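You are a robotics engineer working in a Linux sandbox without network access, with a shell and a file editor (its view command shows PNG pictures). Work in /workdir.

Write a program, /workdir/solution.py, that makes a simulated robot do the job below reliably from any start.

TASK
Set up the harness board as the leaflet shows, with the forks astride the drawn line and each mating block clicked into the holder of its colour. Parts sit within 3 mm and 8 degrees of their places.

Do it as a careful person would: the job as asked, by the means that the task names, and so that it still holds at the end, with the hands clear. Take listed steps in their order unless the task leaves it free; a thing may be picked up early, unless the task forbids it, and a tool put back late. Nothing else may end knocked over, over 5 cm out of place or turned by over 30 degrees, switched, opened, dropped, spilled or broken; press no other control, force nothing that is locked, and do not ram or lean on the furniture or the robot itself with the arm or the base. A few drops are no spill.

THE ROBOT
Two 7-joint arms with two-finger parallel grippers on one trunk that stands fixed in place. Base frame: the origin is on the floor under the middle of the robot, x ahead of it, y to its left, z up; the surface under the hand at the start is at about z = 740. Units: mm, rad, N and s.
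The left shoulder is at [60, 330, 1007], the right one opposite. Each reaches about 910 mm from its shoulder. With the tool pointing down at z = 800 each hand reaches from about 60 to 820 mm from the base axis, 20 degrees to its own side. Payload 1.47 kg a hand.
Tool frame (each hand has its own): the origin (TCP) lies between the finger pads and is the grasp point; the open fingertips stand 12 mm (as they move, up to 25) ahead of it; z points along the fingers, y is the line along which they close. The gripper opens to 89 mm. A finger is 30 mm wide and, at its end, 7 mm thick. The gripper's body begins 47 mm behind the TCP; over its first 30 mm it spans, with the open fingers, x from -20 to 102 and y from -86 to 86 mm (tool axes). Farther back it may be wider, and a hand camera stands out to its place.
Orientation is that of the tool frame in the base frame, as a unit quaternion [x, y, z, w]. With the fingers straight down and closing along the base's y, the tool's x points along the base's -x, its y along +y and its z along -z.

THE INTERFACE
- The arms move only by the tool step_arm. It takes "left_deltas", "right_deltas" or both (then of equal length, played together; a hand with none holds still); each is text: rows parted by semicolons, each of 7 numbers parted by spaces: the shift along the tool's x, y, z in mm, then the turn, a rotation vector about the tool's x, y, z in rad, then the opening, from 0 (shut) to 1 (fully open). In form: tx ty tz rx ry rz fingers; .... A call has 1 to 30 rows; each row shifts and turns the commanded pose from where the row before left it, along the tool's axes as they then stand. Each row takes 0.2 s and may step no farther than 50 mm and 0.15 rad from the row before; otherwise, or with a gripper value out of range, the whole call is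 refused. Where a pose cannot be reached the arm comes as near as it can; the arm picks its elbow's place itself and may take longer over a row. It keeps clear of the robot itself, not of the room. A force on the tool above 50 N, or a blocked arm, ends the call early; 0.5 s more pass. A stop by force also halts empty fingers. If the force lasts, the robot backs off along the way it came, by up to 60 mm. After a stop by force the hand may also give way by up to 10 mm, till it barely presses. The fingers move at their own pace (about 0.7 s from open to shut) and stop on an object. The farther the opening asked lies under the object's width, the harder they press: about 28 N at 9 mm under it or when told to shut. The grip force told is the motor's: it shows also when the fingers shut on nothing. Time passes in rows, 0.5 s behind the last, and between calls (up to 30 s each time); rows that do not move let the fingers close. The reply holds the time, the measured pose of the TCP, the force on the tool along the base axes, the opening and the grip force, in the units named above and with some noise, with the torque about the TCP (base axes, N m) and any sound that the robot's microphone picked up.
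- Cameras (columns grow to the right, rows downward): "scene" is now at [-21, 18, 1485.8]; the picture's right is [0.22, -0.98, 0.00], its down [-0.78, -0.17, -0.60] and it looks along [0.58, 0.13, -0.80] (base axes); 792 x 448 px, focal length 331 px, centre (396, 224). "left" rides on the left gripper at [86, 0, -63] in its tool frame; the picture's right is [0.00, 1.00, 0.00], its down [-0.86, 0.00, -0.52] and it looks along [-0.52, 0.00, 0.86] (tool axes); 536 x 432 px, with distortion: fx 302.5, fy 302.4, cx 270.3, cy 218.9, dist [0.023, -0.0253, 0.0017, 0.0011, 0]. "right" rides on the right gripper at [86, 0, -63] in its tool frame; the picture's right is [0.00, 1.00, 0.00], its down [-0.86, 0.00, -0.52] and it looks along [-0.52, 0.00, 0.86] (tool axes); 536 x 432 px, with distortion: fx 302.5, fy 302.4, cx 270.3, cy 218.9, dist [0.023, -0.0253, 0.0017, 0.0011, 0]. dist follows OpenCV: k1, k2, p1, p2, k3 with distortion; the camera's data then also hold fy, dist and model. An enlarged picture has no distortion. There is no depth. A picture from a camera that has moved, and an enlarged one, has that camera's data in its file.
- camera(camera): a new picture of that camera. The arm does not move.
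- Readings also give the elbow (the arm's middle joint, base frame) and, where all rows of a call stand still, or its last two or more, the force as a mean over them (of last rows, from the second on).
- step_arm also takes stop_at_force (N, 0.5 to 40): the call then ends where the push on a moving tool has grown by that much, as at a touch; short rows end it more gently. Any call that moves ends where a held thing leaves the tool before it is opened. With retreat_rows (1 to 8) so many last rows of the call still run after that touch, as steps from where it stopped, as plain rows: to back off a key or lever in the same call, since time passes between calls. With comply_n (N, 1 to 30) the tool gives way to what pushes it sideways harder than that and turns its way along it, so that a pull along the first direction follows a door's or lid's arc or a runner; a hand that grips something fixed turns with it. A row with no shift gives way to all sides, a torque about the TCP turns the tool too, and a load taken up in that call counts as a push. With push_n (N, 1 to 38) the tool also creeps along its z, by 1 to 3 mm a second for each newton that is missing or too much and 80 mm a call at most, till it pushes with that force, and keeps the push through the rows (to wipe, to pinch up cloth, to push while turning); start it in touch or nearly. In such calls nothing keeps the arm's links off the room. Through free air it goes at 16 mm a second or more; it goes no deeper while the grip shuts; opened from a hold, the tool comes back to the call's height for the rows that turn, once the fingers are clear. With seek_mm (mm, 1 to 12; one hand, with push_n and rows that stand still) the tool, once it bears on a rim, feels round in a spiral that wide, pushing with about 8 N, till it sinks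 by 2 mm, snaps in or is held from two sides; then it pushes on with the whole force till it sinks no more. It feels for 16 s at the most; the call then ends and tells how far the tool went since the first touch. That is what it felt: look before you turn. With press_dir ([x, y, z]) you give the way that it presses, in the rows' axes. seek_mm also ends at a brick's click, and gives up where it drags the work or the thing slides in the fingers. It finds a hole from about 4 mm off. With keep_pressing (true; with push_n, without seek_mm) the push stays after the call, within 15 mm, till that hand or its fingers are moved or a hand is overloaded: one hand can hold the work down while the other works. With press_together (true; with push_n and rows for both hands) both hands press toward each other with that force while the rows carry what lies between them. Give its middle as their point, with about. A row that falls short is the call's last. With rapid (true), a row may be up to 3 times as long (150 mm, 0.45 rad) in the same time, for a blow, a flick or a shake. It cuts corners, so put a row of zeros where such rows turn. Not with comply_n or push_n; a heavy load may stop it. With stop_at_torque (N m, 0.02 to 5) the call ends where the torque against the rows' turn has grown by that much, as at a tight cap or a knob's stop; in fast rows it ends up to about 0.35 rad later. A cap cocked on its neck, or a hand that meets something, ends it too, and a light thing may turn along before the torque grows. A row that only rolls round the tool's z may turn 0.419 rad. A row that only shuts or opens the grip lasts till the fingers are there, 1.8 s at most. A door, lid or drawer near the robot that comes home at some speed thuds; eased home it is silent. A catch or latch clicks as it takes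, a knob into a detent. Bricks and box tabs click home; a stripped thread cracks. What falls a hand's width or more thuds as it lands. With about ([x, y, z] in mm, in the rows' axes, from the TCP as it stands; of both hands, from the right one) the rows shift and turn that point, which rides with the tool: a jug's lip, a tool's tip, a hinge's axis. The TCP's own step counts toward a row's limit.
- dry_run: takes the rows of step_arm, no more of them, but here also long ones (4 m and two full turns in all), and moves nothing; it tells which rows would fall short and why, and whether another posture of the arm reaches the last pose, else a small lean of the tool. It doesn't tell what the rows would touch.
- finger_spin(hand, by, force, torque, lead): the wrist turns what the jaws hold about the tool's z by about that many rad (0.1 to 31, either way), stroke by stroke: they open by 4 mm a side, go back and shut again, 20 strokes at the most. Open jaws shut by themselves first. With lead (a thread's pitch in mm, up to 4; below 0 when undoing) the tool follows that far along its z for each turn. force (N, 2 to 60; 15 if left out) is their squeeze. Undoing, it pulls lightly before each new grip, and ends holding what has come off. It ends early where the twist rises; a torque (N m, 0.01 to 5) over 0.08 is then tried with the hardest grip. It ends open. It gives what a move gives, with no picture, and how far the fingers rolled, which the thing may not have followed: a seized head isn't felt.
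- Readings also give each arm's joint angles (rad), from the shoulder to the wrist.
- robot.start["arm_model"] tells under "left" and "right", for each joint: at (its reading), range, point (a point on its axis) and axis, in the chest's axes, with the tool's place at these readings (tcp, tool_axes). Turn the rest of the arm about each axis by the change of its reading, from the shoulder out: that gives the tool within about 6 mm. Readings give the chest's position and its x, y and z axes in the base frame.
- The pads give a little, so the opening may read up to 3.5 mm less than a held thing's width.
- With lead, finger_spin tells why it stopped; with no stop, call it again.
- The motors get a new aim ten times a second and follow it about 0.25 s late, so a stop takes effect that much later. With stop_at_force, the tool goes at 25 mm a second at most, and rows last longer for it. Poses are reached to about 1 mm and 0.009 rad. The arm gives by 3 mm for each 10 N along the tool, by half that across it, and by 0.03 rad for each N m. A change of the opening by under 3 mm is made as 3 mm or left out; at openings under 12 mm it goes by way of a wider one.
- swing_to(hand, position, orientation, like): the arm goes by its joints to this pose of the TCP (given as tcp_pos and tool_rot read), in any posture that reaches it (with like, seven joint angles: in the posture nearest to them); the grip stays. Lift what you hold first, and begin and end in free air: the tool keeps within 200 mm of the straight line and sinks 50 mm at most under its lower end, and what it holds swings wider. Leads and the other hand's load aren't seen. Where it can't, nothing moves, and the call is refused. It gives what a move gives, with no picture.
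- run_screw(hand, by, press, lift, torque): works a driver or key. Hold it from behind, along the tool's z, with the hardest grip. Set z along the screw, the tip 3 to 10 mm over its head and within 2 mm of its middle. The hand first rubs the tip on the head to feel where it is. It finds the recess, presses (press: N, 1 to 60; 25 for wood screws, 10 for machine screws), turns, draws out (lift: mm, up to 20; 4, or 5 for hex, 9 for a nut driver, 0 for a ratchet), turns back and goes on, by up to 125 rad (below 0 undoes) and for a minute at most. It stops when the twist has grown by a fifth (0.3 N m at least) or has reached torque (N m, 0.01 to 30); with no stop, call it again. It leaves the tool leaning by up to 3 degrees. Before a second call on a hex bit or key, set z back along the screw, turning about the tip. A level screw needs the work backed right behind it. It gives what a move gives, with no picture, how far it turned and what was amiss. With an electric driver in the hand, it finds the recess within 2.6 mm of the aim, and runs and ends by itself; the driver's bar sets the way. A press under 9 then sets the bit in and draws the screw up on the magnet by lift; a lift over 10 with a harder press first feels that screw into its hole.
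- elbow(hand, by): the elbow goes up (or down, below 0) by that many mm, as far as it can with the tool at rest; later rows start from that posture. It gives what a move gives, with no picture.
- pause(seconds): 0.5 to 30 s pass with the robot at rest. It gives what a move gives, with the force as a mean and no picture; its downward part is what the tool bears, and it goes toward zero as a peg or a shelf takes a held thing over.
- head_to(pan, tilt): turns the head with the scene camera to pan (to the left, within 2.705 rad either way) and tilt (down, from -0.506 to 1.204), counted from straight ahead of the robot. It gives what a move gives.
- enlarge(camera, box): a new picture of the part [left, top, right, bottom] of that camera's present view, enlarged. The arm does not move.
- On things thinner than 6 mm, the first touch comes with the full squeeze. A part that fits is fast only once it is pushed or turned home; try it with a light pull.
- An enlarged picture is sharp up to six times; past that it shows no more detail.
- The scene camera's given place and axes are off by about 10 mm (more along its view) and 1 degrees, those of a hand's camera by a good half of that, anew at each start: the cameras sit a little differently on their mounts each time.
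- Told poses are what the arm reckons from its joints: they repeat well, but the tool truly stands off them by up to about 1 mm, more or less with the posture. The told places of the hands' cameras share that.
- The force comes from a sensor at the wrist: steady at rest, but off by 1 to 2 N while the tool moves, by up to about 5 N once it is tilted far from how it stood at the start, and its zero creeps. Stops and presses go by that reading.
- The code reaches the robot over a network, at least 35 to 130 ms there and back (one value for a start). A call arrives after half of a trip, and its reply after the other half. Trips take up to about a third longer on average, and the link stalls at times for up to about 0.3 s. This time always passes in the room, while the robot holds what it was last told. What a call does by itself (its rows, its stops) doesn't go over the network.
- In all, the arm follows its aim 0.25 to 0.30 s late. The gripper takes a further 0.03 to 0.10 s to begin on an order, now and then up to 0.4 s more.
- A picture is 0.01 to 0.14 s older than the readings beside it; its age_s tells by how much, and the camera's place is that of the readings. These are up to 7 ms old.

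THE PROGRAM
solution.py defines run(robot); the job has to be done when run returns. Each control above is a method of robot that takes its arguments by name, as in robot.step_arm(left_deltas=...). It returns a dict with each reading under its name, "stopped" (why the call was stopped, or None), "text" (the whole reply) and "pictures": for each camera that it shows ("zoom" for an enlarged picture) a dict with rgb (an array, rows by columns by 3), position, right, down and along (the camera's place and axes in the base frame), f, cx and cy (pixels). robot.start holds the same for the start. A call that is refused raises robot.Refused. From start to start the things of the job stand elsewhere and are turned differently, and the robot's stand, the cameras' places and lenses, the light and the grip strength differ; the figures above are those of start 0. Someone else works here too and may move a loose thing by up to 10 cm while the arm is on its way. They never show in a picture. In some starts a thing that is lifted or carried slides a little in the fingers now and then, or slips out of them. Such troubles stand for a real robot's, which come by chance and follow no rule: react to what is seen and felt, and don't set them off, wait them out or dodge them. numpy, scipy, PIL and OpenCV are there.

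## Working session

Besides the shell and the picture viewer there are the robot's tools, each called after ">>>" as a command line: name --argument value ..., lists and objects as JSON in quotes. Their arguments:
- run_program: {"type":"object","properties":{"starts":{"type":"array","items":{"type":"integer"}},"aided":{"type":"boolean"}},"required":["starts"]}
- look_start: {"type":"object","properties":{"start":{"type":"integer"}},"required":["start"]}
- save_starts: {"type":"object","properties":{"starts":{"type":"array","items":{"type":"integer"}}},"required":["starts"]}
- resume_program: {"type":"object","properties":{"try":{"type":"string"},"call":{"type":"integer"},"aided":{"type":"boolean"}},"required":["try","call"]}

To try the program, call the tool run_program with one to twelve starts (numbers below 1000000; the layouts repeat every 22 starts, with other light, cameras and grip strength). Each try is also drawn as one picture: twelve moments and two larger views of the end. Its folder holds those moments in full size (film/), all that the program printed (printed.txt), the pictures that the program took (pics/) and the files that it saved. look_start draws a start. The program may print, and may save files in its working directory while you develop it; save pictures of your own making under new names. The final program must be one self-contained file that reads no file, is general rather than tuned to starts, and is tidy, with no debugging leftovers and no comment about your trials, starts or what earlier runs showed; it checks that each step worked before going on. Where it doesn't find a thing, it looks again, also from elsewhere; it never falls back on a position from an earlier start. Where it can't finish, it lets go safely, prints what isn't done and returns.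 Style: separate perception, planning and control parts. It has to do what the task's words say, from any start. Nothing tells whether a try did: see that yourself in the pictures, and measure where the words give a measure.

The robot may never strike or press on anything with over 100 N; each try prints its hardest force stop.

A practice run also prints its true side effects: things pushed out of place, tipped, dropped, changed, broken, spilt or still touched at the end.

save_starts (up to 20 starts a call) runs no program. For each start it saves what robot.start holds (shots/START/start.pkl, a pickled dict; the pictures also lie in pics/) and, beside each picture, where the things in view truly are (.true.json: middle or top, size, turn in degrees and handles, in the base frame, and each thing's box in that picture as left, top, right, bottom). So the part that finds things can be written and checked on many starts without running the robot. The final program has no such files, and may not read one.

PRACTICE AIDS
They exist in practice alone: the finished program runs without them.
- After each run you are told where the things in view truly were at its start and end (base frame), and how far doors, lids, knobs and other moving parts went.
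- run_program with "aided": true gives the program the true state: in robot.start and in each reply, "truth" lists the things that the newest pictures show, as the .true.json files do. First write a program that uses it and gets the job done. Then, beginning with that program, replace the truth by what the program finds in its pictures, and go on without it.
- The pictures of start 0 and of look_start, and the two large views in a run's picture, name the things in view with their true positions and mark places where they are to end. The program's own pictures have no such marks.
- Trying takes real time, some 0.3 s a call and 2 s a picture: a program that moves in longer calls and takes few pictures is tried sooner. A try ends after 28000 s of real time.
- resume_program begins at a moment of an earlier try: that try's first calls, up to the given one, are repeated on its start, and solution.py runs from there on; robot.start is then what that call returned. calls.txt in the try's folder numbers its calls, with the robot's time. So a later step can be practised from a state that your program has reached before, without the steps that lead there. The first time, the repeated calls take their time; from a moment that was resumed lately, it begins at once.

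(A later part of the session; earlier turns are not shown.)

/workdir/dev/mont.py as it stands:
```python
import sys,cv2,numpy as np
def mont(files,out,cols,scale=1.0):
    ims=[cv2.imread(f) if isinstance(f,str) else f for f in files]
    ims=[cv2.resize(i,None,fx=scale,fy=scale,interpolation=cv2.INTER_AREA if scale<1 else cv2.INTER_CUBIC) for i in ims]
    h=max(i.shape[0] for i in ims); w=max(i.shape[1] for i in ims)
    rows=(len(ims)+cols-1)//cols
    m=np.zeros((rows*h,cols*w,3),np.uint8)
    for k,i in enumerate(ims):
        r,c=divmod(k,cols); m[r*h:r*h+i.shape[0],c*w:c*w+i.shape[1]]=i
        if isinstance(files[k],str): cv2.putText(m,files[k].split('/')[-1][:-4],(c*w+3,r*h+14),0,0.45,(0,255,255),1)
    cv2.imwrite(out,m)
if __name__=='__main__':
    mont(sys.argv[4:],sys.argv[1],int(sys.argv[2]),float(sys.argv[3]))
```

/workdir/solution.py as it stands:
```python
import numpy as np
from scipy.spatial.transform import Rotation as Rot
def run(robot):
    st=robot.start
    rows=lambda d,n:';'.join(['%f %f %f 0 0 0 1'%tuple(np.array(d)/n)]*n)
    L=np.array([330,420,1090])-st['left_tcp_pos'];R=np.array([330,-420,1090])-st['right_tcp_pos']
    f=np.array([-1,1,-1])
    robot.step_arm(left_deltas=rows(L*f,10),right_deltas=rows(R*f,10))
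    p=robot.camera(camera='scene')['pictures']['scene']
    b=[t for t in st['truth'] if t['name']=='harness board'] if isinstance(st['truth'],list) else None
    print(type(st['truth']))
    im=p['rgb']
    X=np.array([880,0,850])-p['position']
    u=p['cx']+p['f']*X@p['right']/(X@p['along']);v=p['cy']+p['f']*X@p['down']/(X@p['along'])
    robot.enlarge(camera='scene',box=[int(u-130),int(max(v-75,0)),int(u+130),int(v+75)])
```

>>> run_program --starts '[1,2,6]' --aided true

```text
start 1: the program ran to its end; ended at 4 s after 3 calls; force stops 0; side effects: none; picture: runs/004_start1/film.png
truly, at the start (base frame, mm): harness board middle [525.0, -101.0, 750.0], turned 1.0 degrees; wire fork middle [516.0, 62.0, 747.0], turned -26.0 degrees; wire fork middle [440.0, 174.0, 771.0], turned 96.0 degrees; wire fork middle [731.0, 58.0, 771.0], turned 175.0 degrees; wire fork middle [424.0, 79.0, 771.0], turned 15.0 degrees; wire fork middle [518.0, 305.0, 771.0], turned 85.0 degrees; corner post middle [275.0, 51.0, 770.0], turned 124.0 degrees; corner post middle [771.0, 187.0, 770.0], turned 145.0 degrees; corner post middle [641.0, 259.0, 770.0], turned 23.0 degrees; corner post middle [377.0, 37.0, 770.0], turned -117.0 degrees; green holder middle [798.0, -403.0, 755.0], turned 29.0 degrees; red holder middle [562.0, -506.0, 755.0], turned 141.0 degrees; blue holder middle [421.0, -277.0, 755.0], turned -65.0 degrees; green mating block middle [432.0, -357.0, 749.0], turned 0.0 degrees; red mating block middle [673.0, -358.0, 749.0], turned 175.0 degrees; blue mating block middle [547.0, -424.0, 749.0], turned 27.0 degrees
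truly, at the end (base frame, mm): harness board middle [525.0, -101.0, 750.0], turned 1.0 degrees; wire fork middle [516.0, 62.0, 747.0], turned -26.0 degrees; wire fork middle [440.0, 174.0, 771.0], turned 96.0 degrees; wire fork middle [731.0, 58.0, 771.0], turned 175.0 degrees; wire fork middle [424.0, 79.0, 771.0], turned 15.0 degrees; wire fork middle [518.0, 305.0, 771.0], turned 85.0 degrees; corner post middle [275.0, 51.0, 770.0], turned 124.0 degrees; corner post middle [771.0, 187.0, 770.0], turned 145.0 degrees; corner post middle [641.0, 259.0, 770.0], turned 23.0 degrees; corner post middle [377.0, 37.0, 770.0], turned -117.0 degrees; green holder middle [798.0, -403.0, 755.0], turned 29.0 degrees; red holder middle [562.0, -506.0, 755.0], turned 141.0 degrees; blue holder middle [421.0, -277.0, 755.0], turned -65.0 degrees; green mating block middle [432.0, -357.0, 749.0], turned 0.0 degrees; red mating block middle [673.0, -358.0, 749.0], turned 175.0 degrees; blue mating block middle [547.0, -424.0, 749.0], turned 27.0 degrees
<class 'list'>

start 2: the program ran to its end; ended at 4 s after 3 calls; force stops 0; side effects: none; picture: runs/004_start2/film.png
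truly, at the start (base frame, mm): harness board middle [604.0, 75.0, 750.0], turned -92.0 degrees; wire fork middle [373.0, 393.0, 771.0], turned -3.0 degrees; wire fork middle [438.0, 100.0, 771.0], turned 101.0 degrees; wire fork middle [738.0, 332.0, 771.0], turned 168.0 degrees; wire fork middle [356.0, 214.0, 771.0], turned -30.0 degrees; wire fork middle [692.0, 269.0, 771.0], turned 62.0 degrees; corner post middle [636.0, 417.0, 770.0], turned 102.0 degrees; corner post middle [744.0, 229.0, 770.0], turned -25.0 degrees; corner post middle [448.0, 175.0, 770.0], turned 137.0 degrees; corner post middle [520.0, 455.0, 770.0], turned -120.0 degrees; green holder middle [765.0, -187.0, 758.0], turned -43.0 degrees; red holder middle [425.0, -47.0, 755.0], turned -114.0 degrees; blue holder middle [372.0, 59.0, 755.0], turned -18.0 degrees; green mating block middle [304.0, -56.0, 749.0], turned 129.0 degrees; red mating block middle [431.0, -122.0, 749.0], turned 39.0 degrees; blue mating block middle [690.0, -276.0, 749.0], turned -100.0 degrees
truly, at the end (base frame, mm): harness board middle [604.0, 75.0, 750.0], turned -92.0 degrees; wire fork middle [373.0, 393.0, 771.0], turned -3.0 degrees; wire fork middle [438.0, 100.0, 771.0], turned 101.0 degrees; wire fork middle [738.0, 332.0, 771.0], turned 168.0 degrees; wire fork middle [356.0, 214.0, 771.0], turned -30.0 degrees; wire fork middle [692.0, 269.0, 771.0], turned 62.0 degrees; corner post middle [636.0, 417.0, 770.0], turned 102.0 degrees; corner post middle [744.0, 229.0, 770.0], turned -25.0 degrees; corner post middle [448.0, 175.0, 770.0], turned 137.0 degrees; corner post middle [520.0, 455.0, 770.0], turned -120.0 degrees; green holder middle [765.0, -187.0, 758.0], turned -43.0 degrees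; red holder middle [425.0, -47.0, 755.0], turned -114.0 degrees; blue holder middle [372.0, 59.0, 755.0], turned -18.0 degrees; green mating block middle [304.0, -56.0, 749.0], turned 129.0 degrees; red mating block middle [431.0, -122.0, 749.0], turned 39.0 degrees; blue mating block middle [690.0, -276.0, 749.0], turned -100.0 degrees
<class 'list'>

start 6: the program ran to its end; ended at 3 s after 3 calls; force stops 0; side effects: none; picture: runs/004_start6/film.png
truly, at the start (base frame, mm): harness board middle [687.0, 90.0, 750.0], turned -90.0 degrees; wire fork middle [822.0, 264.0, 771.0], turned 16.0 degrees; wire fork middle [624.0, 432.0, 771.0], turned 54.0 degrees; wire fork middle [769.0, 416.0, 771.0], turned -144.0 degrees; wire fork middle [427.0, 226.0, 771.0], turned -132.0 degrees; wire fork middle [722.0, 434.0, 771.0], turned 73.0 degrees; corner post middle [540.0, 261.0, 770.0], turned -125.0 degrees; corner post middle [493.0, 148.0, 770.0], turned 136.0 degrees; corner post middle [842.0, 320.0, 770.0], turned 54.0 degrees; corner post middle [493.0, 311.0, 770.0], turned -107.0 degrees; green holder middle [451.0, 34.0, 755.0], turned 81.0 degrees; red holder middle [487.0, -169.0, 755.0], turned 83.0 degrees; blue holder middle [591.0, -245.0, 755.0], turned -142.0 degrees; green mating block middle [833.0, 47.0, 749.0], turned -119.0 degrees; red mating block middle [832.0, -259.0, 749.0], turned 106.0 degrees; blue mating block middle [503.0, -27.0, 749.0], turned 25.0 degrees
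truly, at the end (base frame, mm): harness board middle [687.0, 90.0, 750.0], turned -90.0 degrees; wire fork middle [822.0, 264.0, 771.0], turned 16.0 degrees; wire fork middle [624.0, 432.0, 771.0], turned 54.0 degrees; wire fork middle [769.0, 416.0, 771.0], turned -144.0 degrees; wire fork middle [427.0, 226.0, 771.0], turned -132.0 degrees; wire fork middle [722.0, 434.0, 771.0], turned 73.0 degrees; corner post middle [540.0, 261.0, 770.0], turned -125.0 degrees; corner post middle [493.0, 148.0, 770.0], turned 136.0 degrees; corner post middle [842.0, 320.0, 770.0], turned 54.0 degrees; corner post middle [493.0, 311.0, 770.0], turned -107.0 degrees; green holder middle [451.0, 34.0, 755.0], turned 81.0 degrees; red holder middle [487.0, -169.0, 755.0], turned 83.0 degrees; blue holder middle [591.0, -245.0, 755.0], turned -142.0 degrees; green mating block middle [833.0, 47.0, 749.0], turned -119.0 degrees; red mating block middle [832.0, -259.0, 749.0], turned 106.0 degrees; blue mating block middle [503.0, -27.0, 749.0], turned 25.0 degrees
<class 'list'>
```

```bash
cd /workdir; python3 dev/mont.py dev/a.png 2 1 runs/004_start*/pics/*_zoom.png; python3 - <<'E'
import cv2,numpy as np,sys
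sys.path.insert(0,'dev')
from mont import mont
ims=[]
for i in range(22):
    a=cv2.imread(f'shots/{i}/pics/000_right.png')
    ims.append(a[232:432,150:536][::-1,::-1].copy())
mont(ims,'dev/b.png',4)
E
```

```text
(no output)
```

View /workdir/dev/a.png

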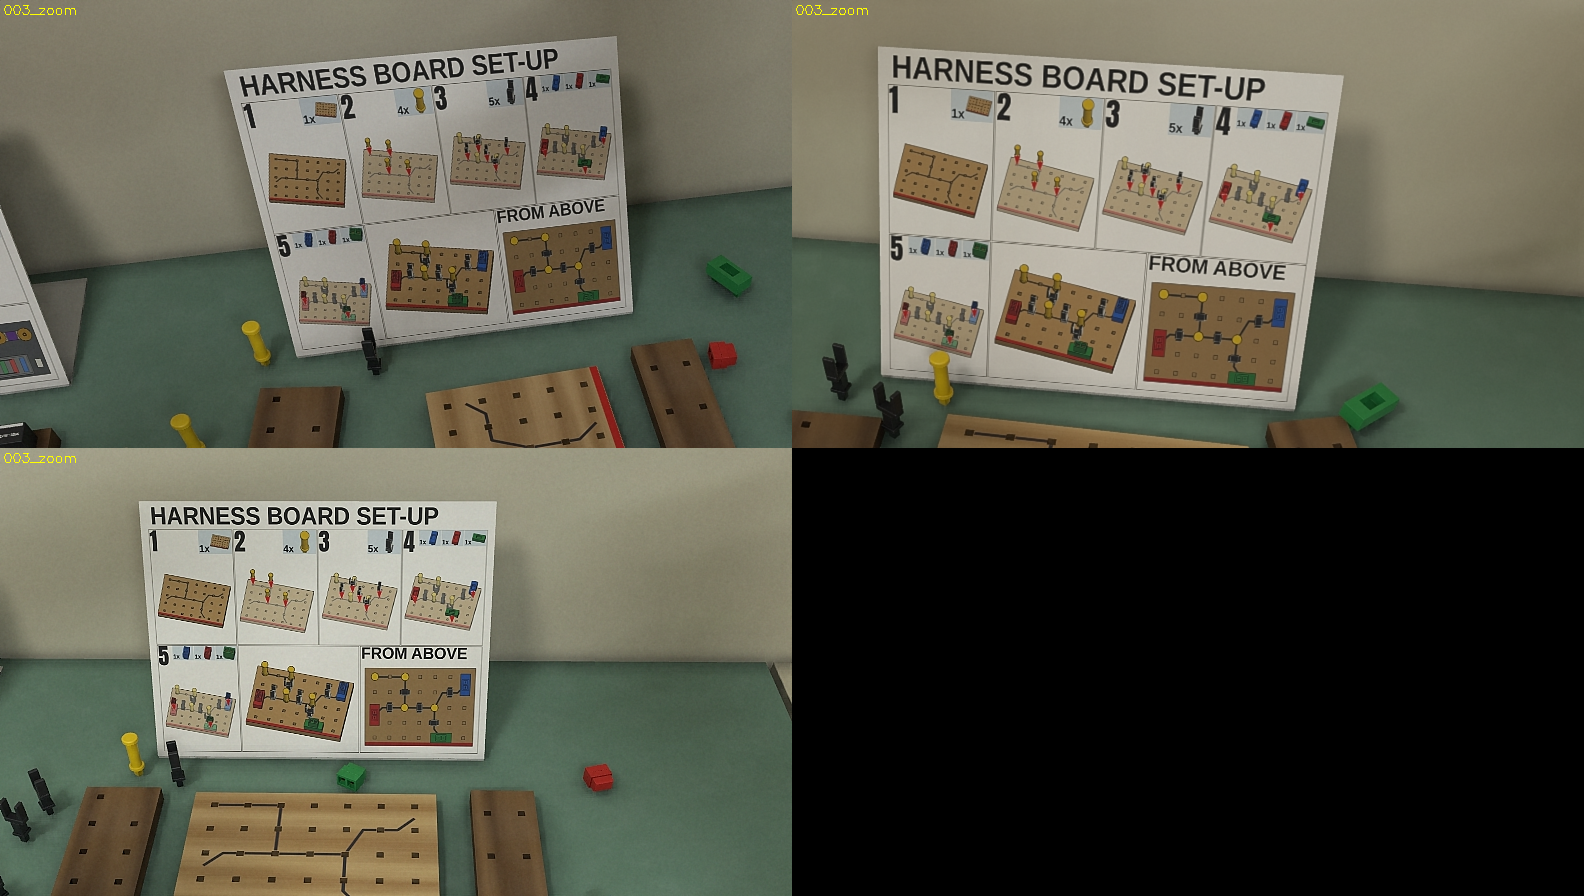

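View /workdir/dev/b.png

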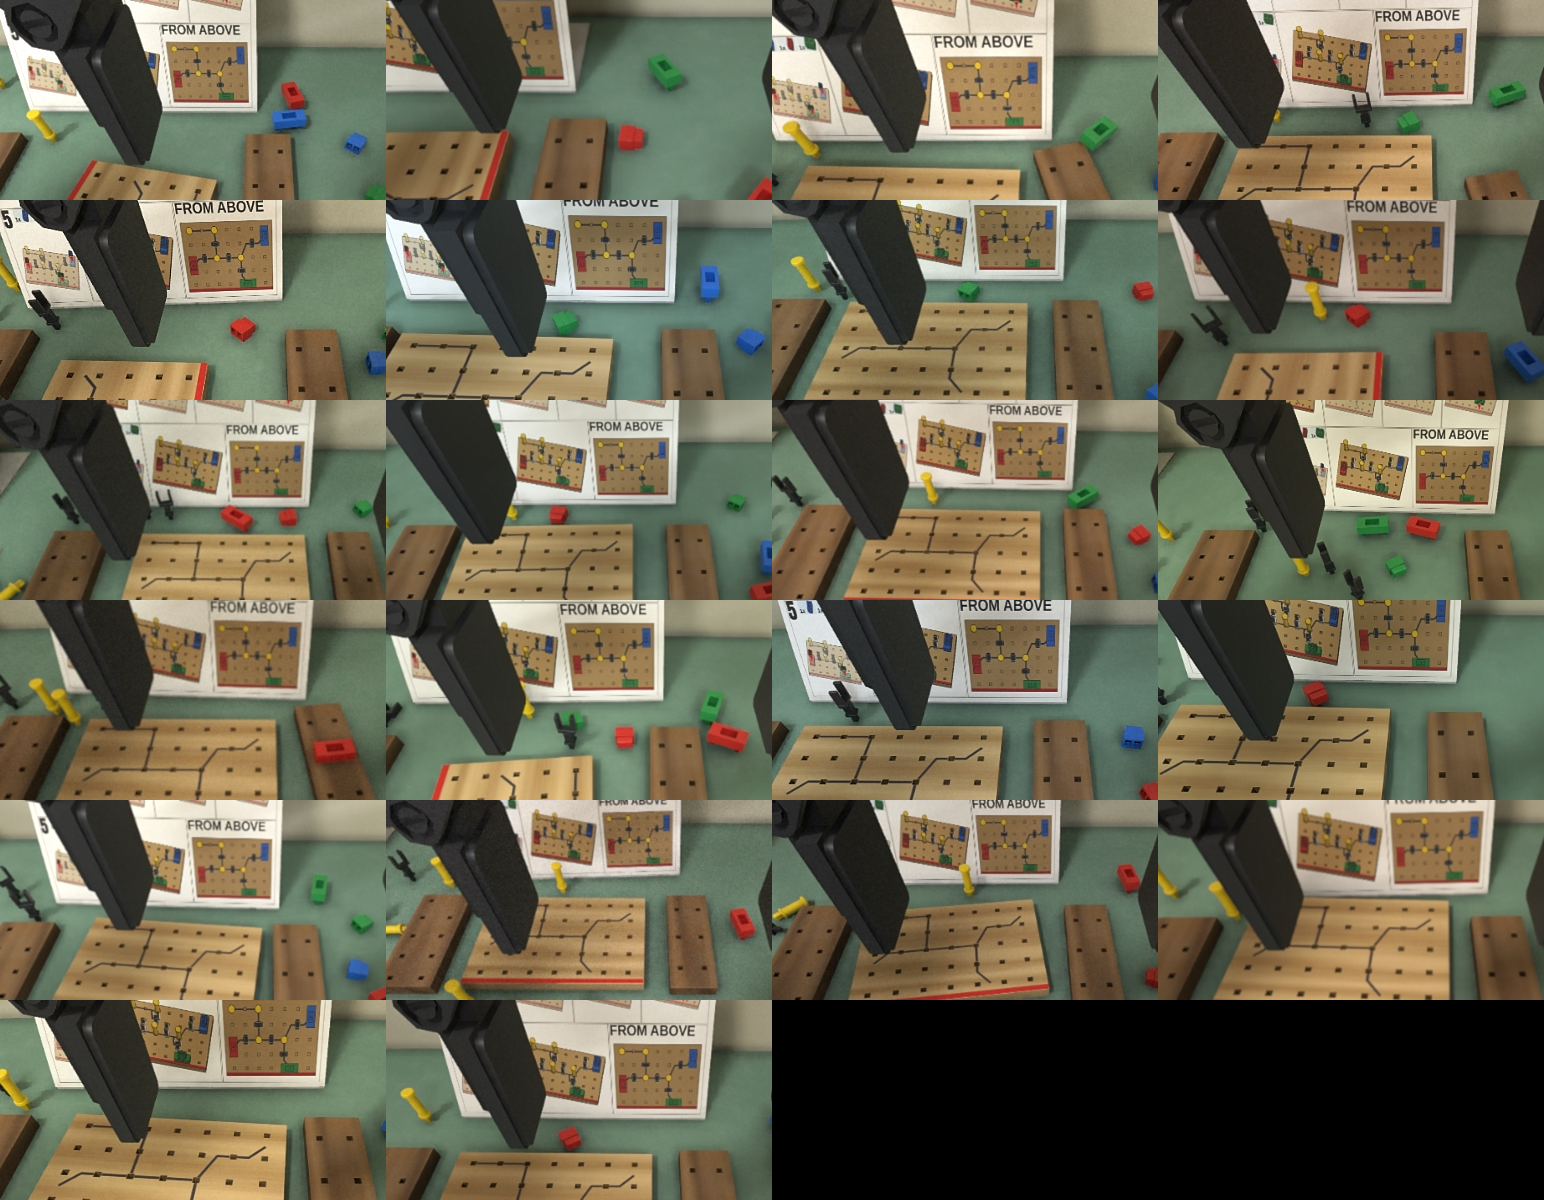

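```bash
cd /workdir; cat > dev/base.py <<'E'
import numpy as np, cv2, pickle
from scipy.spatial.transform import Rotation as Rot
np.set_printoptions(precision=2,suppress=True,linewidth=150)
def pose(R=None,p=(0,0,0)):
    T=np.eye(4)
    if R is not None: T[:3,:3]=R
    T[:3,3]=p; return T
def inv(T): return pose(T[:3,:3].T,-T[:3,:3].T@T[:3,3])
def rot(ax,deg): return Rot.from_euler(ax,deg,degrees=True).as_matrix()
DOWN=np.diag([-1.,1,-1])
def tool(p,yaw=0,tilt=0): return pose(rot('z',yaw)@DOWN@rot('y',tilt),p)
class X:
    def __init__(s,robot):
        s.r=robot;s.st=dict(robot.start);s.op={'left':1,'right':1};s.log=[]
    def upd(s,r):
        s.st.update(r);return r
    def T(s,h): return pose(Rot.from_quat(s.st[h+'_tool_rot']).as_matrix(),s.st[h+'_tcp_pos'])
    def rows(s,A,B,op,step=30,ang=0.12,n=None):
        D=inv(A)@B;w=Rot.from_matrix(D[:3,:3]).as_rotvec()
        n=n or int(max(1,np.ceil(np.linalg.norm(D[:3,3])/step),np.ceil(np.linalg.norm(w)/ang)))
        out=[]
        for i in range(n):
            t=Rot.from_rotvec(w*i/n).as_matrix().T@D[:3,3]/n
            out.append('%.3f %.3f %.3f %.5f %.5f %.5f %.4f'%(*t,*(w/n),op))
        return out
    def move(s,h,B,step=30,say=False,**kw):
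        rows=s.rows(s.T(h),B,s.op[h],step)
        for i in range(0,len(rows),30):
            r=s.upd(s.r.step_arm(**{h+'_deltas':';'.join(rows[i:i+30])},**kw))
        E=inv(B)@s.T(h)
        if say or r['stopped'] or np.linalg.norm(E[:3,3])>1.5: print('move',h,B[:3,3],'err',E[:3,3],np.degrees(Rot.from_matrix(E[:3,:3]).as_rotvec()),r['stopped'],'F',r[h+'_wrist_force'],'q',r[h+'_joint angles'])
        return r
    def swing(s,h,B,like=None):
        kw={} if like is None else {'like':list(like)}
        try: r=s.upd(s.r.swing_to(hand=h,position=[float(v) for v in B[:3,3]],orientation=[float(v) for v in Rot.from_matrix(B[:3,:3]).as_quat()],**kw))
        except s.r.Refused as e: print('refused',e); return None
        return r
    def grip(s,h,w):
        s.op[h]=w/89
        r=s.upd(s.r.step_arm(**{h+'_deltas':'0 0 0 0 0 0 %.4f'%s.op[h]}))
        print('grip',h,w,r[h+'_width'],r[h+'_grip_force'],r[h+'_wrist_force'],r['stopped']);return r
    def keep(s,tag,cam,p,r):
        s.log.append(dict(tag=tag,cam=cam,pic=p,left=s.T('left'),right=s.T('right'),wl=s.st['left_width'],wr=s.st['right_width'],truth=r.get('truth')))
        return p
    def pic(s,cam,tag=''):
        r=s.upd(s.r.camera(camera=cam));s.last=r['pictures'][cam];return s.keep(tag,cam,s.last,r)
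    def zoom(s,cam,box,tag=''):
        r=s.upd(s.r.enlarge(camera=cam,box=[int(round(b)) for b in box]));return s.keep(tag,cam,r['pictures']['zoom'],r)
    def zoom_at(s,cam,P,size,tag=''):
        C=s.T(cam)@CAM; q=(inv(C)@np.r_[P,1])[:3]
        u,v=270+302*q[0]/q[2],219+302*q[1]/q[2];hh=max(302*size/2/q[2],36);hw=hh*536/432
        u=np.clip(u,hw,536-hw);v=np.clip(v,hh,432-hh)
        return s.zoom(cam,[u-hw,v-hh,u+hw,v+hh],tag)
    def save(s): pickle.dump(s.log,open('log.pkl','wb'))
a=np.arcsin(0.5172)
CAM=pose(np.array([[0,1,0],[-np.cos(a),0,-np.sin(a)],[-np.sin(a),0,np.cos(a)]]).T,[86,0,-63])
E
cat > dev/e1.py <<'E'
def run(robot):
    x=X(robot)
    try:
        x.move('right',tool([330,-400,1050]),say=True)
        for p,yaw,tilt in [([500,71,900],0,0),([500,71,960],0,-25),([524,71,880],80,0),([524,71,900],-80,-10),([524,71,900],-170,-10),([450,110,850],-30,0)]:
            x.move('left',tool(p,yaw,tilt),say=True)
            x.pic('left','board'); x.zoom('left',[100,80,436,351],'board')
        x.move('left',tool([400,300,1000],0,0),say=True)
        for p,yaw,tilt in [([500,71,900],0,0),([500,71,960],0,-25),([524,71,880],80,0),([524,71,900],-80,-10),([524,71,900],-170,-10),([450,10,850],30,0)]:
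            if yaw==0 and tilt==0: x.move('left',tool([300,450,1050],0,0))
            x.move('right',tool(p,yaw,tilt),say=True)
            x.pic('right','board'); x.zoom('right',[100,80,436,351],'board')
        x.move('right',tool([330,-400,1050]),say=True)
        r=robot.dry_run(left_deltas='-400 0 0 0 0 0 1;-100 0 0 0 0 0 1')
        print(r['text']); print({k:v for k,v in r.items() if k not in('text','truth')})
        r=x.swing('left',tool([400,200,1000],120,20))
        print(r['text'])
    finally: x.save()
E
cat dev/base.py dev/e1.py > solution.py
```

```text
(no output)
```

>>> run_program --starts '[0]' --aided true

```text
start 0: the program ran to its end; ended at 57 s after 42 calls; force stops 0; side effects: none; picture: runs/005_start0/film.png
truly, at the start (base frame, mm): harness board middle [524.0, 71.0, 750.0], turned 169.0 degrees; wire fork middle [714.0, 413.0, 771.0], turned 70.0 degrees; wire fork middle [461.0, 428.0, 771.0], turned 162.0 degrees; wire fork middle [636.0, 433.0, 771.0], turned 2.0 degrees; wire fork middle [332.0, 281.0, 771.0], turned 0.0 degrees; wire fork middle [771.0, 409.0, 771.0], turned 12.0 degrees; corner post middle [441.0, 281.0, 770.0], turned -82.0 degrees; corner post middle [890.0, 388.0, 770.0], turned 47.0 degrees; corner post middle [746.0, 234.0, 770.0], turned -166.0 degrees; corner post middle [508.0, 266.0, 770.0], turned -112.0 degrees; green holder middle [458.0, -100.0, 755.0], turned 141.0 degrees; red holder middle [846.0, -183.0, 755.0], turned -164.0 degrees; blue holder middle [782.0, -173.0, 755.0], turned 98.0 degrees; green mating block middle [626.0, -302.0, 749.0], turned -32.0 degrees; red mating block middle [557.0, -250.0, 749.0], turned 56.0 degrees; blue mating block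 middle [738.0, -289.0, 749.0], turned -126.0 degrees
truly, at the end (base frame, mm): harness board middle [524.0, 71.0, 750.0], turned 169.0 degrees; wire fork middle [461.0, 428.0, 771.0], turned 162.0 degrees; wire fork middle [332.0, 281.0, 771.0], turned 0.0 degrees; corner post middle [441.0, 281.0, 770.0], turned -82.0 degrees; corner post middle [890.0, 388.0, 770.0], turned 47.0 degrees; corner post middle [746.0, 234.0, 770.0], turned -166.0 degrees; corner post middle [508.0, 266.0, 770.0], turned -112.0 degrees; green holder middle [458.0, -100.0, 755.0], turned 141.0 degrees; red holder middle [846.0, -183.0, 755.0], turned -164.0 degrees; blue holder middle [782.0, -173.0, 755.0], turned 98.0 degrees; green mating block middle [626.0, -302.0, 749.0], turned -32.0 degrees; red mating block middle [557.0, -250.0, 749.0], turned 56.0 degrees; blue mating block middle [738.0, -289.0, 749.0], turned -126.0 degrees; fork rack middle [637.0, 326.0, 750.0], turned -90.0 degrees; thumb nut middle [542.0, 498.0, 747.0], turned 90.0 degrees; thumb nut middle [600.0, 498.0, 747.0], turned 90.0 degrees
.747, 1.716, 1.878, 2.168, -1.518, 1.901, -2.257]
move left [ 400.  300. 1000.] err [-0.6 -0.3 -0.6] [-0.23  0.    0.34] None F [0.2, -0.2, 0.0] q [-1.178, 1.627, 2.309, 2.239, -1.105, 2.171, -1.963]
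move right [500.  71. 900.] err [-0.9  0.   1.4] [0.11 0.11 0.  ] None F [0.1, 0.0, 0.3] q [1.033, 0.511, -0.368, 1.583, 0.199, 1.086, -2.527]
move right [500.  71. 960.] err [ 0.55 -0.7  -0.48] [0.   0.04 0.  ] None F [-0.1, -0.3, 1.0] q [1.299, 0.257, -0.513, 1.897, -0.283, 0.737, -2.138]
move right [524.  71. 880.] err [ 1.44  1.27 -6.9 ] [ 1.63 -1.77  6.42] None F [0.0, -0.1, 0.6] q [-0.115, 1.56, 1.887, 1.485, -1.618, 1.855, -3.067]
move right [524.  71. 900.] err [ 1.31 -1.29 -0.33] [ 0.   -0.02  0.23] None F [0.0, -0.1, 0.0] q [0.077, 1.48, 1.873, 1.251, -1.655, 2.046, -0.431]
move right [524.  71. 900.] err [-0.22 -0.74 -0.27] [-0.14 -0.27 -0.01] None F [0.5, -0.3, -0.4] q [0.077, 1.553, 1.99, 1.126, -1.574, 2.049, 1.07]
move right [450.  10. 850.] err [ 0.16 -0.48  0.7 ] [ 0.06 -0.22 -0.27] None F [0.0, -0.2, 0.2] q [1.461, 0.417, -0.803, 2.004, 0.387, 0.873, 3.061]
move right [ 330. -400. 1050.] err [ 0.  -0.3 -0.4] [-0.34 -0.11 -0.11] None F [0.1, 0.1, 0.1] q [2.213, 0.799, -2.69, 2.382, 0.325, 1.51, 2.517]
left hand would fall short: row 2 (row 2: joint 7 at its end (1 is at the shoulder); short by 97.0 mm and 0.0 rad; no clear posture reaches the last pose from here; it does with the tool turned by [0.0, -0.524, 0.0] rad about the base axes)
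{'stopped': None, 'left hand would fall short': 'row 2 (row 2: joint 7 at its end (1 is at the shoulder); short by 97.0 mm and 0.0 rad; no clear posture reaches the last pose from here; it does with the tool turned by [0.0, -0.524, 0.0] rad about the base axes)', 'pictures': {}}
clock: 56.5
left_tcp_pos: [399.8, 200.2, 999.7]
left_tool_rot: [0.853, -0.492, 0.151, 0.087]
left_wrist_force: [-0.1, 0.1, -0.1]
left_wrist_torque: [-0.03, 0.0, 0.0]
left_width: 88.7
left_grip_force: 0.2
left_joint angles: [-1.564, 1.257, 2.19, 2.489, -0.897, 1.312, 0.012]
left_elbow: [105.0, 598.8, 1126.0]
right_tcp_pos: [330.0, -400.4, 1050.4]
right_tool_rot: [-0.001, 1.0, 0.002, 0.001]
right_wrist_force: [-0.2, -0.4, -0.1]
right_wrist_torque: [0.05, -0.02, 0.0]
right_width: 88.7
right_grip_force: 0.1
right_joint angles: [2.211, 0.799, -2.69, 2.382, 0.323, 1.51, 2.515]
right_elbow: [-28.0, -174.1, 1245.0]
chest position: [0.0, 0.1, 1007.0]
chest axes: [[1.0, 0.0, 0.0], [0.0, 1.0, 0.0], [0.0, 0.0, 1.0]]
head pan, tilt: [0.218, 0.929]
```

```bash
cd /workdir; ls runs/005_start0; head -12 runs/005_start0/printed.txt; python3 dev/mont.py dev/a.png 4 0.7 runs/005_start0/pics/*_zoom.png
```

```text
calls.txt
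film
film.png
log.pkl
pics
printed.txt
solution.py
move right [ 330. -400. 1050.] err [ 0.4 -0.9  0.1] [-0.11  0.    0.  ] None F [0.1, -0.4, 0.2] q [0.646, -0.895, -0.581, 2.37, -0.44, 1.576, -2.887]
move left [500.  71. 900.] err [ 0.5  0.3 -0.3] [-0.11  0.11  0.  ] None F [0.0, 0.0, -0.3] q [1.344, 0.307, -0.876, 1.979, 0.283, 0.983, -2.812]
move left [500.  71. 960.] err [ 0.54 -0.4  -0.03] [0.02 0.04 0.11] None F [0.0, -0.1, 0.1] q [1.557, -0.115, -0.939, 2.258, -0.569, 0.658, -2.135]
move left [524.  71. 880.] err [ 0.05 -0.31  0.2 ] [ 0.01  0.16 -0.34] None F [0.0, -0.2, 0.0] q [1.312, 0.449, -0.904, 1.908, 0.426, 0.986, -1.524]
move left [524.  71. 900.] err [ 0.44 -1.    2.06] [ -1.19  -0.08 -11.49] None F [0.3, -0.1, 0.0] q [-0.654, 1.621, 1.909, 1.93, -1.496, 1.731, -3.056]
move left [524.  71. 900.] err [ 0.29 -0.23  2.59] [-16.63  -0.41 -99.74] None F [0.0, -0.2, -0.1] q [-0.62, 1.698, 1.963, 1.923, -1.557, 1.815, -3.061]
move left [450. 110. 850.] err [ 0.19  0.12 -0.4 ] [ 0.3  -0.2  -0.09] None F [-0.1, -0.3, 0.0] q [-0.747, 1.716, 1.878, 2.168, -1.518, 1.901, -2.257]
move left [ 400.  300. 1000.] err [-0.6 -0.3 -0.6] [-0.23  0.    0.34] None F [0.2, -0.2, 0.0] q [-1.178, 1.627, 2.309, 2.239, -1.105, 2.171, -1.963]
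move right [500.  71. 900.] err [-0.9  0.   1.4] [0.11 0.11 0.  ] None F [0.1, 0.0, 0.3] q [1.033, 0.511, -0.368, 1.583, 0.199, 1.086, -2.527]
move right [500.  71. 960.] err [ 0.55 -0.7  -0.48] [0.   0.04 0.  ] None F [-0.1, -0.3, 1.0] q [1.299, 0.257, -0.513, 1.897, -0.283, 0.737, -2.138]
move right [524.  71. 880.] err [ 1.44  1.27 -6.9 ] [ 1.63 -1.77  6.42] None F [0.0, -0.1, 0.6] q [-0.115, 1.56, 1.887, 1.485, -1.618, 1.855, -3.067]
move right [524.  71. 900.] err [ 1.31 -1.29 -0.33] [ 0.   -0.02  0.23] None F [0.0, -0.1, 0.0] q [0.077, 1.48, 1.873, 1.251, -1.655, 2.046, -0.431]
```

View /workdir/dev/a.png

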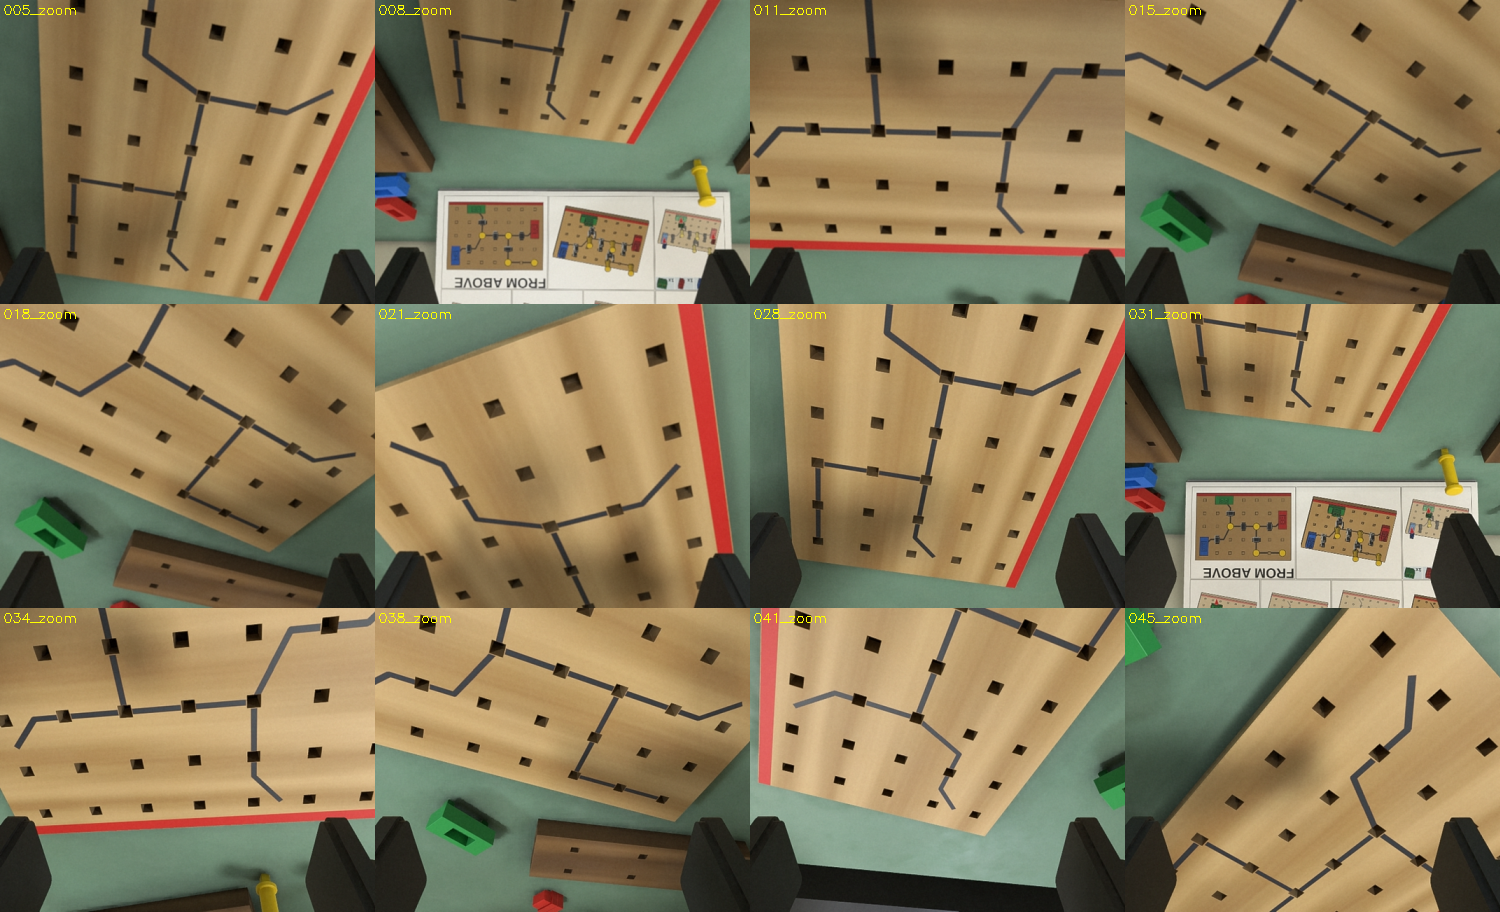

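```bash
cd /workdir; cat > dev/cal1.py <<'E'
import sys; sys.path.insert(0,'dev')
from base import *
from scipy.optimize import least_squares
from scipy.ndimage import map_coordinates, gaussian_filter
def told(p): 
    R=np.array([p['right'],p['down'],p['along']]).T; u,_,v=np.linalg.svd(R); return pose(u@v,p['position'])
def se3(v): return pose(Rot.from_rotvec(v[3:]).as_matrix(),v[:3])
def proj(C,p,P,k=1):
    q=(P-C[:3,3])@C[:3,:3]; return np.c_[p['cx']+k*p['f']*q[:,0]/q[:,2],p['cy']+k*p['f']*q[:,1]/q[:,2]]
def blobs(p):
    g=p['rgb'][...,0].astype(np.float32); bg=cv2.morphologyEx(g,cv2.MORPH_CLOSE,np.ones((45,45)))
    m=(g<0.7*bg).astype(np.uint8); n,l,st,c=cv2.connectedComponentsWithStats(m)
    return c[[i for i in range(1,n) if 30<st[i,4]<1200 and st[i,4]>0.45*st[i,2]*st[i,3]]]
if __name__=='__main__':
    log=pickle.load(open('runs/005_start0/log.pkl','rb'))
    print(np.mean([inv(l[l['cam']])@told(l['pic']) for l in log],0).round(4).tolist())
    Z=[l for l in log if 'dist' not in l['pic']]
    G=np.array([[i,j] for i in range(-3,4) for j in range(-2,3)],float)
    for cam in ('left','right'):
        V=[l['pic'] for l in Z if l['cam']==cam]
        def model(v,hs=0):
            B=pose(rot('z',169),[524,71,760])@se3(np.r_[v[6:9],0,0,v[9]]); return B,np.c_[G*v[10]+[0,v[11]*0],np.zeros(35)]
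        v=np.r_[np.zeros(10),40,1.]
        for gate in (30,20,8,4):
            M=[]
            for p in V:
                B,H=model(v); u=proj(told(p)@se3(v[:6]),p,H@B[:3,:3].T+B[:3,3],v[11]); b=blobs(p)
                d=np.linalg.norm(u[:,None]-b[None],axis=2); i=d.argmin(0); ok=d.min(0)<gate; M.append((i[ok],b[ok]))
            def res(v):
                B,H=model(v); W=H@B[:3,:3].T+B[:3,3]
                return np.concatenate([(proj(told(p)@se3(v[:6]),p,W[i],v[11])-b).ravel() for p,(i,b) in zip(V,M)])
            s=least_squares(res,v,loss='soft_l1');v=s.x
            print(cam,gate,len(s.fun),np.median(abs(s.fun)),v[:3],np.degrees(v[3:6]),v[6:9],np.degrees(v[9]),v[10:].round(4).tolist())
        for p,(i,b) in zip(V,M):
            B,H=model(v); W=H@B[:3,:3].T+B[:3,3]; r=proj(told(p)@se3(v[:6]),p,W[i],v[11])-b; print('  ',np.median(r,0),r.std(0),p['f'],p['cx'],p['cy'])
E
python3 dev/cal1.py
```

```text
[[0.0016, -0.8558, -0.5172, 85.8245], [1.0, 0.0018, 0.0002, 0.0396], [0.0007, -0.5172, 0.8558, -63.4651], [0.0, 0.0, 0.0, 1.0]]
left 30 186 0.5444066108293022 [-0.33 -4.91 -5.48] [ 0.3  -0.28 -0.31] [-0.56  1.36  1.78] 0.19400783964637047 [39.9339, 0.9991]
left 20 192 0.5364466933679566 [-0.19 -4.81 -5.59] [ 0.32 -0.32 -0.29] [-0.56  1.39  1.82] 0.1495399184708784 [39.9346, 0.9998]
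left 8 186 0.47742815445928244 [ 0.01 -4.69 -5.55] [ 0.31 -0.37 -0.27] [-0.59  1.37  2.05] 0.13126281859087843 [39.9216, 0.9996]
left 4 182 0.47350798697499386 [ 0.04 -4.83 -5.6 ] [ 0.3  -0.38 -0.25] [-0.61  1.37  1.85] 0.12407314943633685 [39.9475, 0.9999]
   [0.53 0.94] [0.44 0.8 ] 484.3 272.1 222.8
   [-0.62  0.18] [0.12 0.3 ] 484.3 272.1 222.8
   [0.4  0.03] [1.01 0.39] 484.3 272.1 222.8
   [ 0.3  -0.46] [0.28 0.54] 484.3 272.1 222.8
   [-0.19 -0.72] [0.35 0.57] 484.3 272.1 222.8
   [-0.42 -0.15] [0.32 0.61] 484.3 272.1 222.8
right 30 182 0.38907168904273703 [  7.02   9.23 -10.12] [-0.84 -1.05  0.16] [-0.06  1.12  7.75] -0.2303915224642558 [39.5729, 1.0095]
right 20 180 0.35729821877937695 [ 6.9   9.27 -9.86] [-0.82 -1.02  0.16] [-0.05  1.11  7.66] -0.21523402000528905 [39.5618, 1.0087]
right 8 174 0.33505578076607634 [ 7.11  9.41 -9.88] [-0.79 -1.07  0.19] [-0.07  1.1   7.65] -0.23965769105864917 [39.5505, 1.0092]
right 4 170 0.32922472949816495 [ 7.    9.54 -9.3 ] [-0.74 -1.04  0.16] [-0.05  1.08  7.55] -0.206566845835108 [39.5246, 1.0076]
   [-0.06  0.02] [0.21 0.72] 484.3 272.1 222.8
   [-1.26  0.09] [0.67 0.4 ] 484.3 272.1 222.8
   [0.72 0.71] [1.01 0.67] 484.3 272.1 222.8
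   [ 0.19 -0.18] [0.33 0.5 ] 484.3 272.1 222.8
   [-0.06 -0.36] [0.16 0.2 ] 484.3 272.1 222.8
   [-0.26 -0.02] [0.21 0.67] 484.3 272.1 222.8
```

```bash
cd /workdir; cat > dev/ik0.py <<'E'
LIM=np.array([[-3.05433, 3.05433], [-2.02458, 2.05949], [-3.05433, 3.05433], [-0.05236, 3.15905], [-3.05433, 3.05433], [-1.65806, 3.10669], [-3.05433, 3.05433]])
SH={'left':np.array([60,330,1007.]),'right':np.array([60,-330,1007.])}
SG={'left':np.array([-1,1,-1,1,-1,1,-1.]),'right':np.ones(7)}
def rz(a):
    a=np.asarray(a,float);c,s,o,l=np.cos(a),np.sin(a),0*a,0*a+1;return np.stack([c,-s,o,s,c,o,o,o,l],-1).reshape(a.shape+(3,3))
def ry(a):
    a=np.asarray(a,float);c,s,o,l=np.cos(a),np.sin(a),0*a,0*a+1;return np.stack([c,o,s,o,l,o,-s,o,c],-1).reshape(a.shape+(3,3))
FL=np.diag([-1.,-1,1])
def fk(h,q):
    q=np.asarray(q)*SG[h];R3=rz(q[0])@ry(q[1])@rz(q[2]);E=SH[h]+R3@[52.5,0,293];R4=R3@ry(q[3]);W=E+R4@[-77.5,0,342.5];R6=R4@rz(q[4])@ry(q[5])
    return pose(R6@rz(q[6])@FL,W+R6@[-76,0,246.8]),E,W
def ik_all(h,T):
    q7=np.linspace(-3.04,3.04,200);R6=T[:3,:3]@FL@rz(-q7);W=T[:3,3]-SH[h]-R6@[-76,0,246.8];d=np.linalg.norm(W,axis=1)
    L1,L2=np.hypot(52.5,293),np.hypot(77.5,342.5);c=(d*d-L1*L1-L2*L2)/(2*L1*L2);ok=abs(c)<1
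    q7,R6,W,d,c=q7[ok],R6[ok],W[ok],d[ok],c[ok];q4=0.39983+np.arccos(c)
    w3=np.array([52.5,0,293])+ry(q4)@[-77.5,0,342.5];th=np.arctan2(w3[:,0],w3[:,2]);w=W/d[:,None];a6=R6[:,:,1]
    al=(w*a6).sum(1);e1=a6-al[:,None]*w;m=np.linalg.norm(e1,axis=1)+1e-9;e1/=m[:,None];k=-al/np.tan(q4-th)/m;ok=abs(k)<1
    out=[];els=[]
    for s in (1,-1):
        n=k[:,None]*e1+s*np.sqrt(np.clip(1-k*k,0,1))[:,None]*np.cross(w,e1)
        R3=np.stack([n,np.cross(w,n),w],-1)@ry(-th);M=(R3@ry(q4)).transpose(0,2,1)@R6
        q5=np.arctan2(-M[:,0,1],M[:,1,1]);q6=np.arctan2(-M[:,2,0],M[:,2,2])
        for t in (1,-1):
            q=np.stack([np.arctan2(t*R3[:,1,2],t*R3[:,0,2]),t*np.arccos(np.clip(R3[:,2,2],-1,1)),np.arctan2(t*R3[:,2,1],-t*R3[:,2,0]),q4,q5,q6,q7],-1)*SG[h]
            g=ok&(q>LIM[:,0]).all(1)&(q<LIM[:,1]).all(1);out.append(q[g]);els.append((SH[h]+R3@[52.5,0,293])[g])
    return np.vstack(out),np.vstack(els)
def ik(h,T):
    q,E=ik_all(h,T)
    if not len(q): return None
    mg=np.minimum(q-LIM[:,0],LIM[:,1]-q)
    c=-E[:,2]/100+(np.clip(0.5-mg,0,1)**2).sum(1)*8+0.15*(q[:,0]**2+q[:,2]**2+q[:,4]**2)
    return q[c.argmin()]
def go(x,h,T):
    q=ik(h,T)
    if q is None: print('no ik',h,T[:3,3]); return
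    r=x.swing(h,T,[float(v) for v in q])
    if r and abs(np.array(r[h+'_joint angles'])-q).max()>0.2: print('posture',q,r[h+'_joint angles'])
    return r
E
cat > dev/t.py <<'E'
exec(open('dev/base.py').read());exec(open('dev/ik0.py').read())
st=pickle.load(open('shots/0/start.pkl','rb'))
for h in ('left','right'):
    T,E,W=fk(h,st[h+'_joint angles']);print(T[:3,3],st[h+'_tcp_pos'],E);q=ik(h,T);print(q,abs(fk(h,q)[0]-T).max())
for tilt in (0,10,20,30,45,60,75):
  for z in (780,800,850,900,950):
    r=max([r for r in range(600,950,5) if ik('right',tool([60+r,-330,z],180,tilt)) is not None]+[0]);print(r,end=' ')
  print(tilt,tool([0,0,0],180,tilt)[:3,[0,2]].T.ravel())
E
python3 dev/t.py
cat > dev/e2.py <<'E'
def side(p,roll): return pose(np.array([[0,0,1],[-1,0,0],[0,-1,0.]]).T@rot('z',roll),p)
def above(p):
    C=pose(np.array([[1,0,0],[0,-1,0],[0,0,-1.]]).T,p); return C@inv(CAM)
def show(x,tag,rolls,size=90,off=25):
    for roll in rolls:
        T=side([450,60,930],roll); x.move('left',T)
        x.zoom_at('right',T[:3,3]+off*T[:3,2],size,f'{tag}{roll}')
def run(robot):
    x=X(robot)
    try:
        go(x,'right',above([450,20,1120]))
        x.move('left',tool([400,300,1000],60))
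        go(x,'left',side([450,60,930],90))
        for w in (89,60,40,26,14,0):
            x.grip('left',w); x.zoom_at('right',[450,90,930],200,f'g{w}'); x.zoom('left',[0,0,536,432],f'own{w}')
        x.grip('left',26)
        show(x,'side',[0],260,-60);x.pic('right','side')
        x.move('right',above([450,100,1220]));x.pic('right','side');x.zoom('scene',[200,50,600,300],'side')
        x.move('left',side([450,60,930],90));x.pic('right','front');x.zoom('scene',[200,50,600,300],'front')
        x.move('right',above([450,20,1120]))
        for name,p,yaw,w,zt in [('fork',[332,281],90,26,802),('post',[441,281],98,20,801)]:
            x.grip('left',w+16)
            go(x,'left',tool(p+[900],yaw))
            x.move('left',tool(p+[zt+45],yaw));x.zoom_at('left',p+[770],90,name+'pre')
            x.move('left',tool(p+[zt+6],yaw),say=True);x.zoom_at('left',p+[770],90,name+'at')
            x.grip('left',w-12);x.zoom_at('left',p+[770],90,name+'held')
            x.move('left',tool(p+[930],yaw),say=True);x.zoom_at('left',p+[930-36],90,name+'up')
            go(x,'left',side([450,60,930],90));show(x,name,[90,45,0],80,36)
            go(x,'left',tool(p+[900],yaw));x.move('left',tool(p+[zt+10],yaw));x.move('left',tool(p+[zt+6],yaw),say=True)
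            x.grip('left',w+16);x.move('left',tool(p+[900],yaw))
    finally: x.save()
E
cat dev/base.py dev/ik0.py dev/e2.py > solution.py
```

```text
[ 366.61  282.49 1086.87] [366.4, 282.5, 1086.5] [  10.37  498.2  1247.52]
[ 0.84 -0.66 -0.47  2.2  -0.28  1.55 -2.67] 0.00013178781523492944
[ 443.33 -132.44 1059.56] [443.6, -132.5, 1059.9] [  75.32 -348.73 1303.68]
[ 0.66 -0.17 -0.17  1.95 -0.03  1.35 -2.64] 0.00010019583169196267
720 720 715 705 695 0 [ 1. -0.  0.  0.  0. -1.]
765 765 760 750 740 10 [ 0.98 -0.    0.17  0.17 -0.   -0.98]
800 800 800 795 785 20 [ 0.94 -0.    0.34  0.34 -0.   -0.94]
835 835 835 830 825 30 [ 0.87 -0.    0.5   0.5  -0.   -0.87]
865 870 875 875 870 45 [ 0.71 -0.    0.71  0.71 -0.   -0.71]
875 880 890 895 900 60 [ 0.5  -0.    0.87  0.87 -0.   -0.5 ]
860 865 885 895 900 75 [ 0.26 -0.    0.97  0.97 -0.   -0.26]
```

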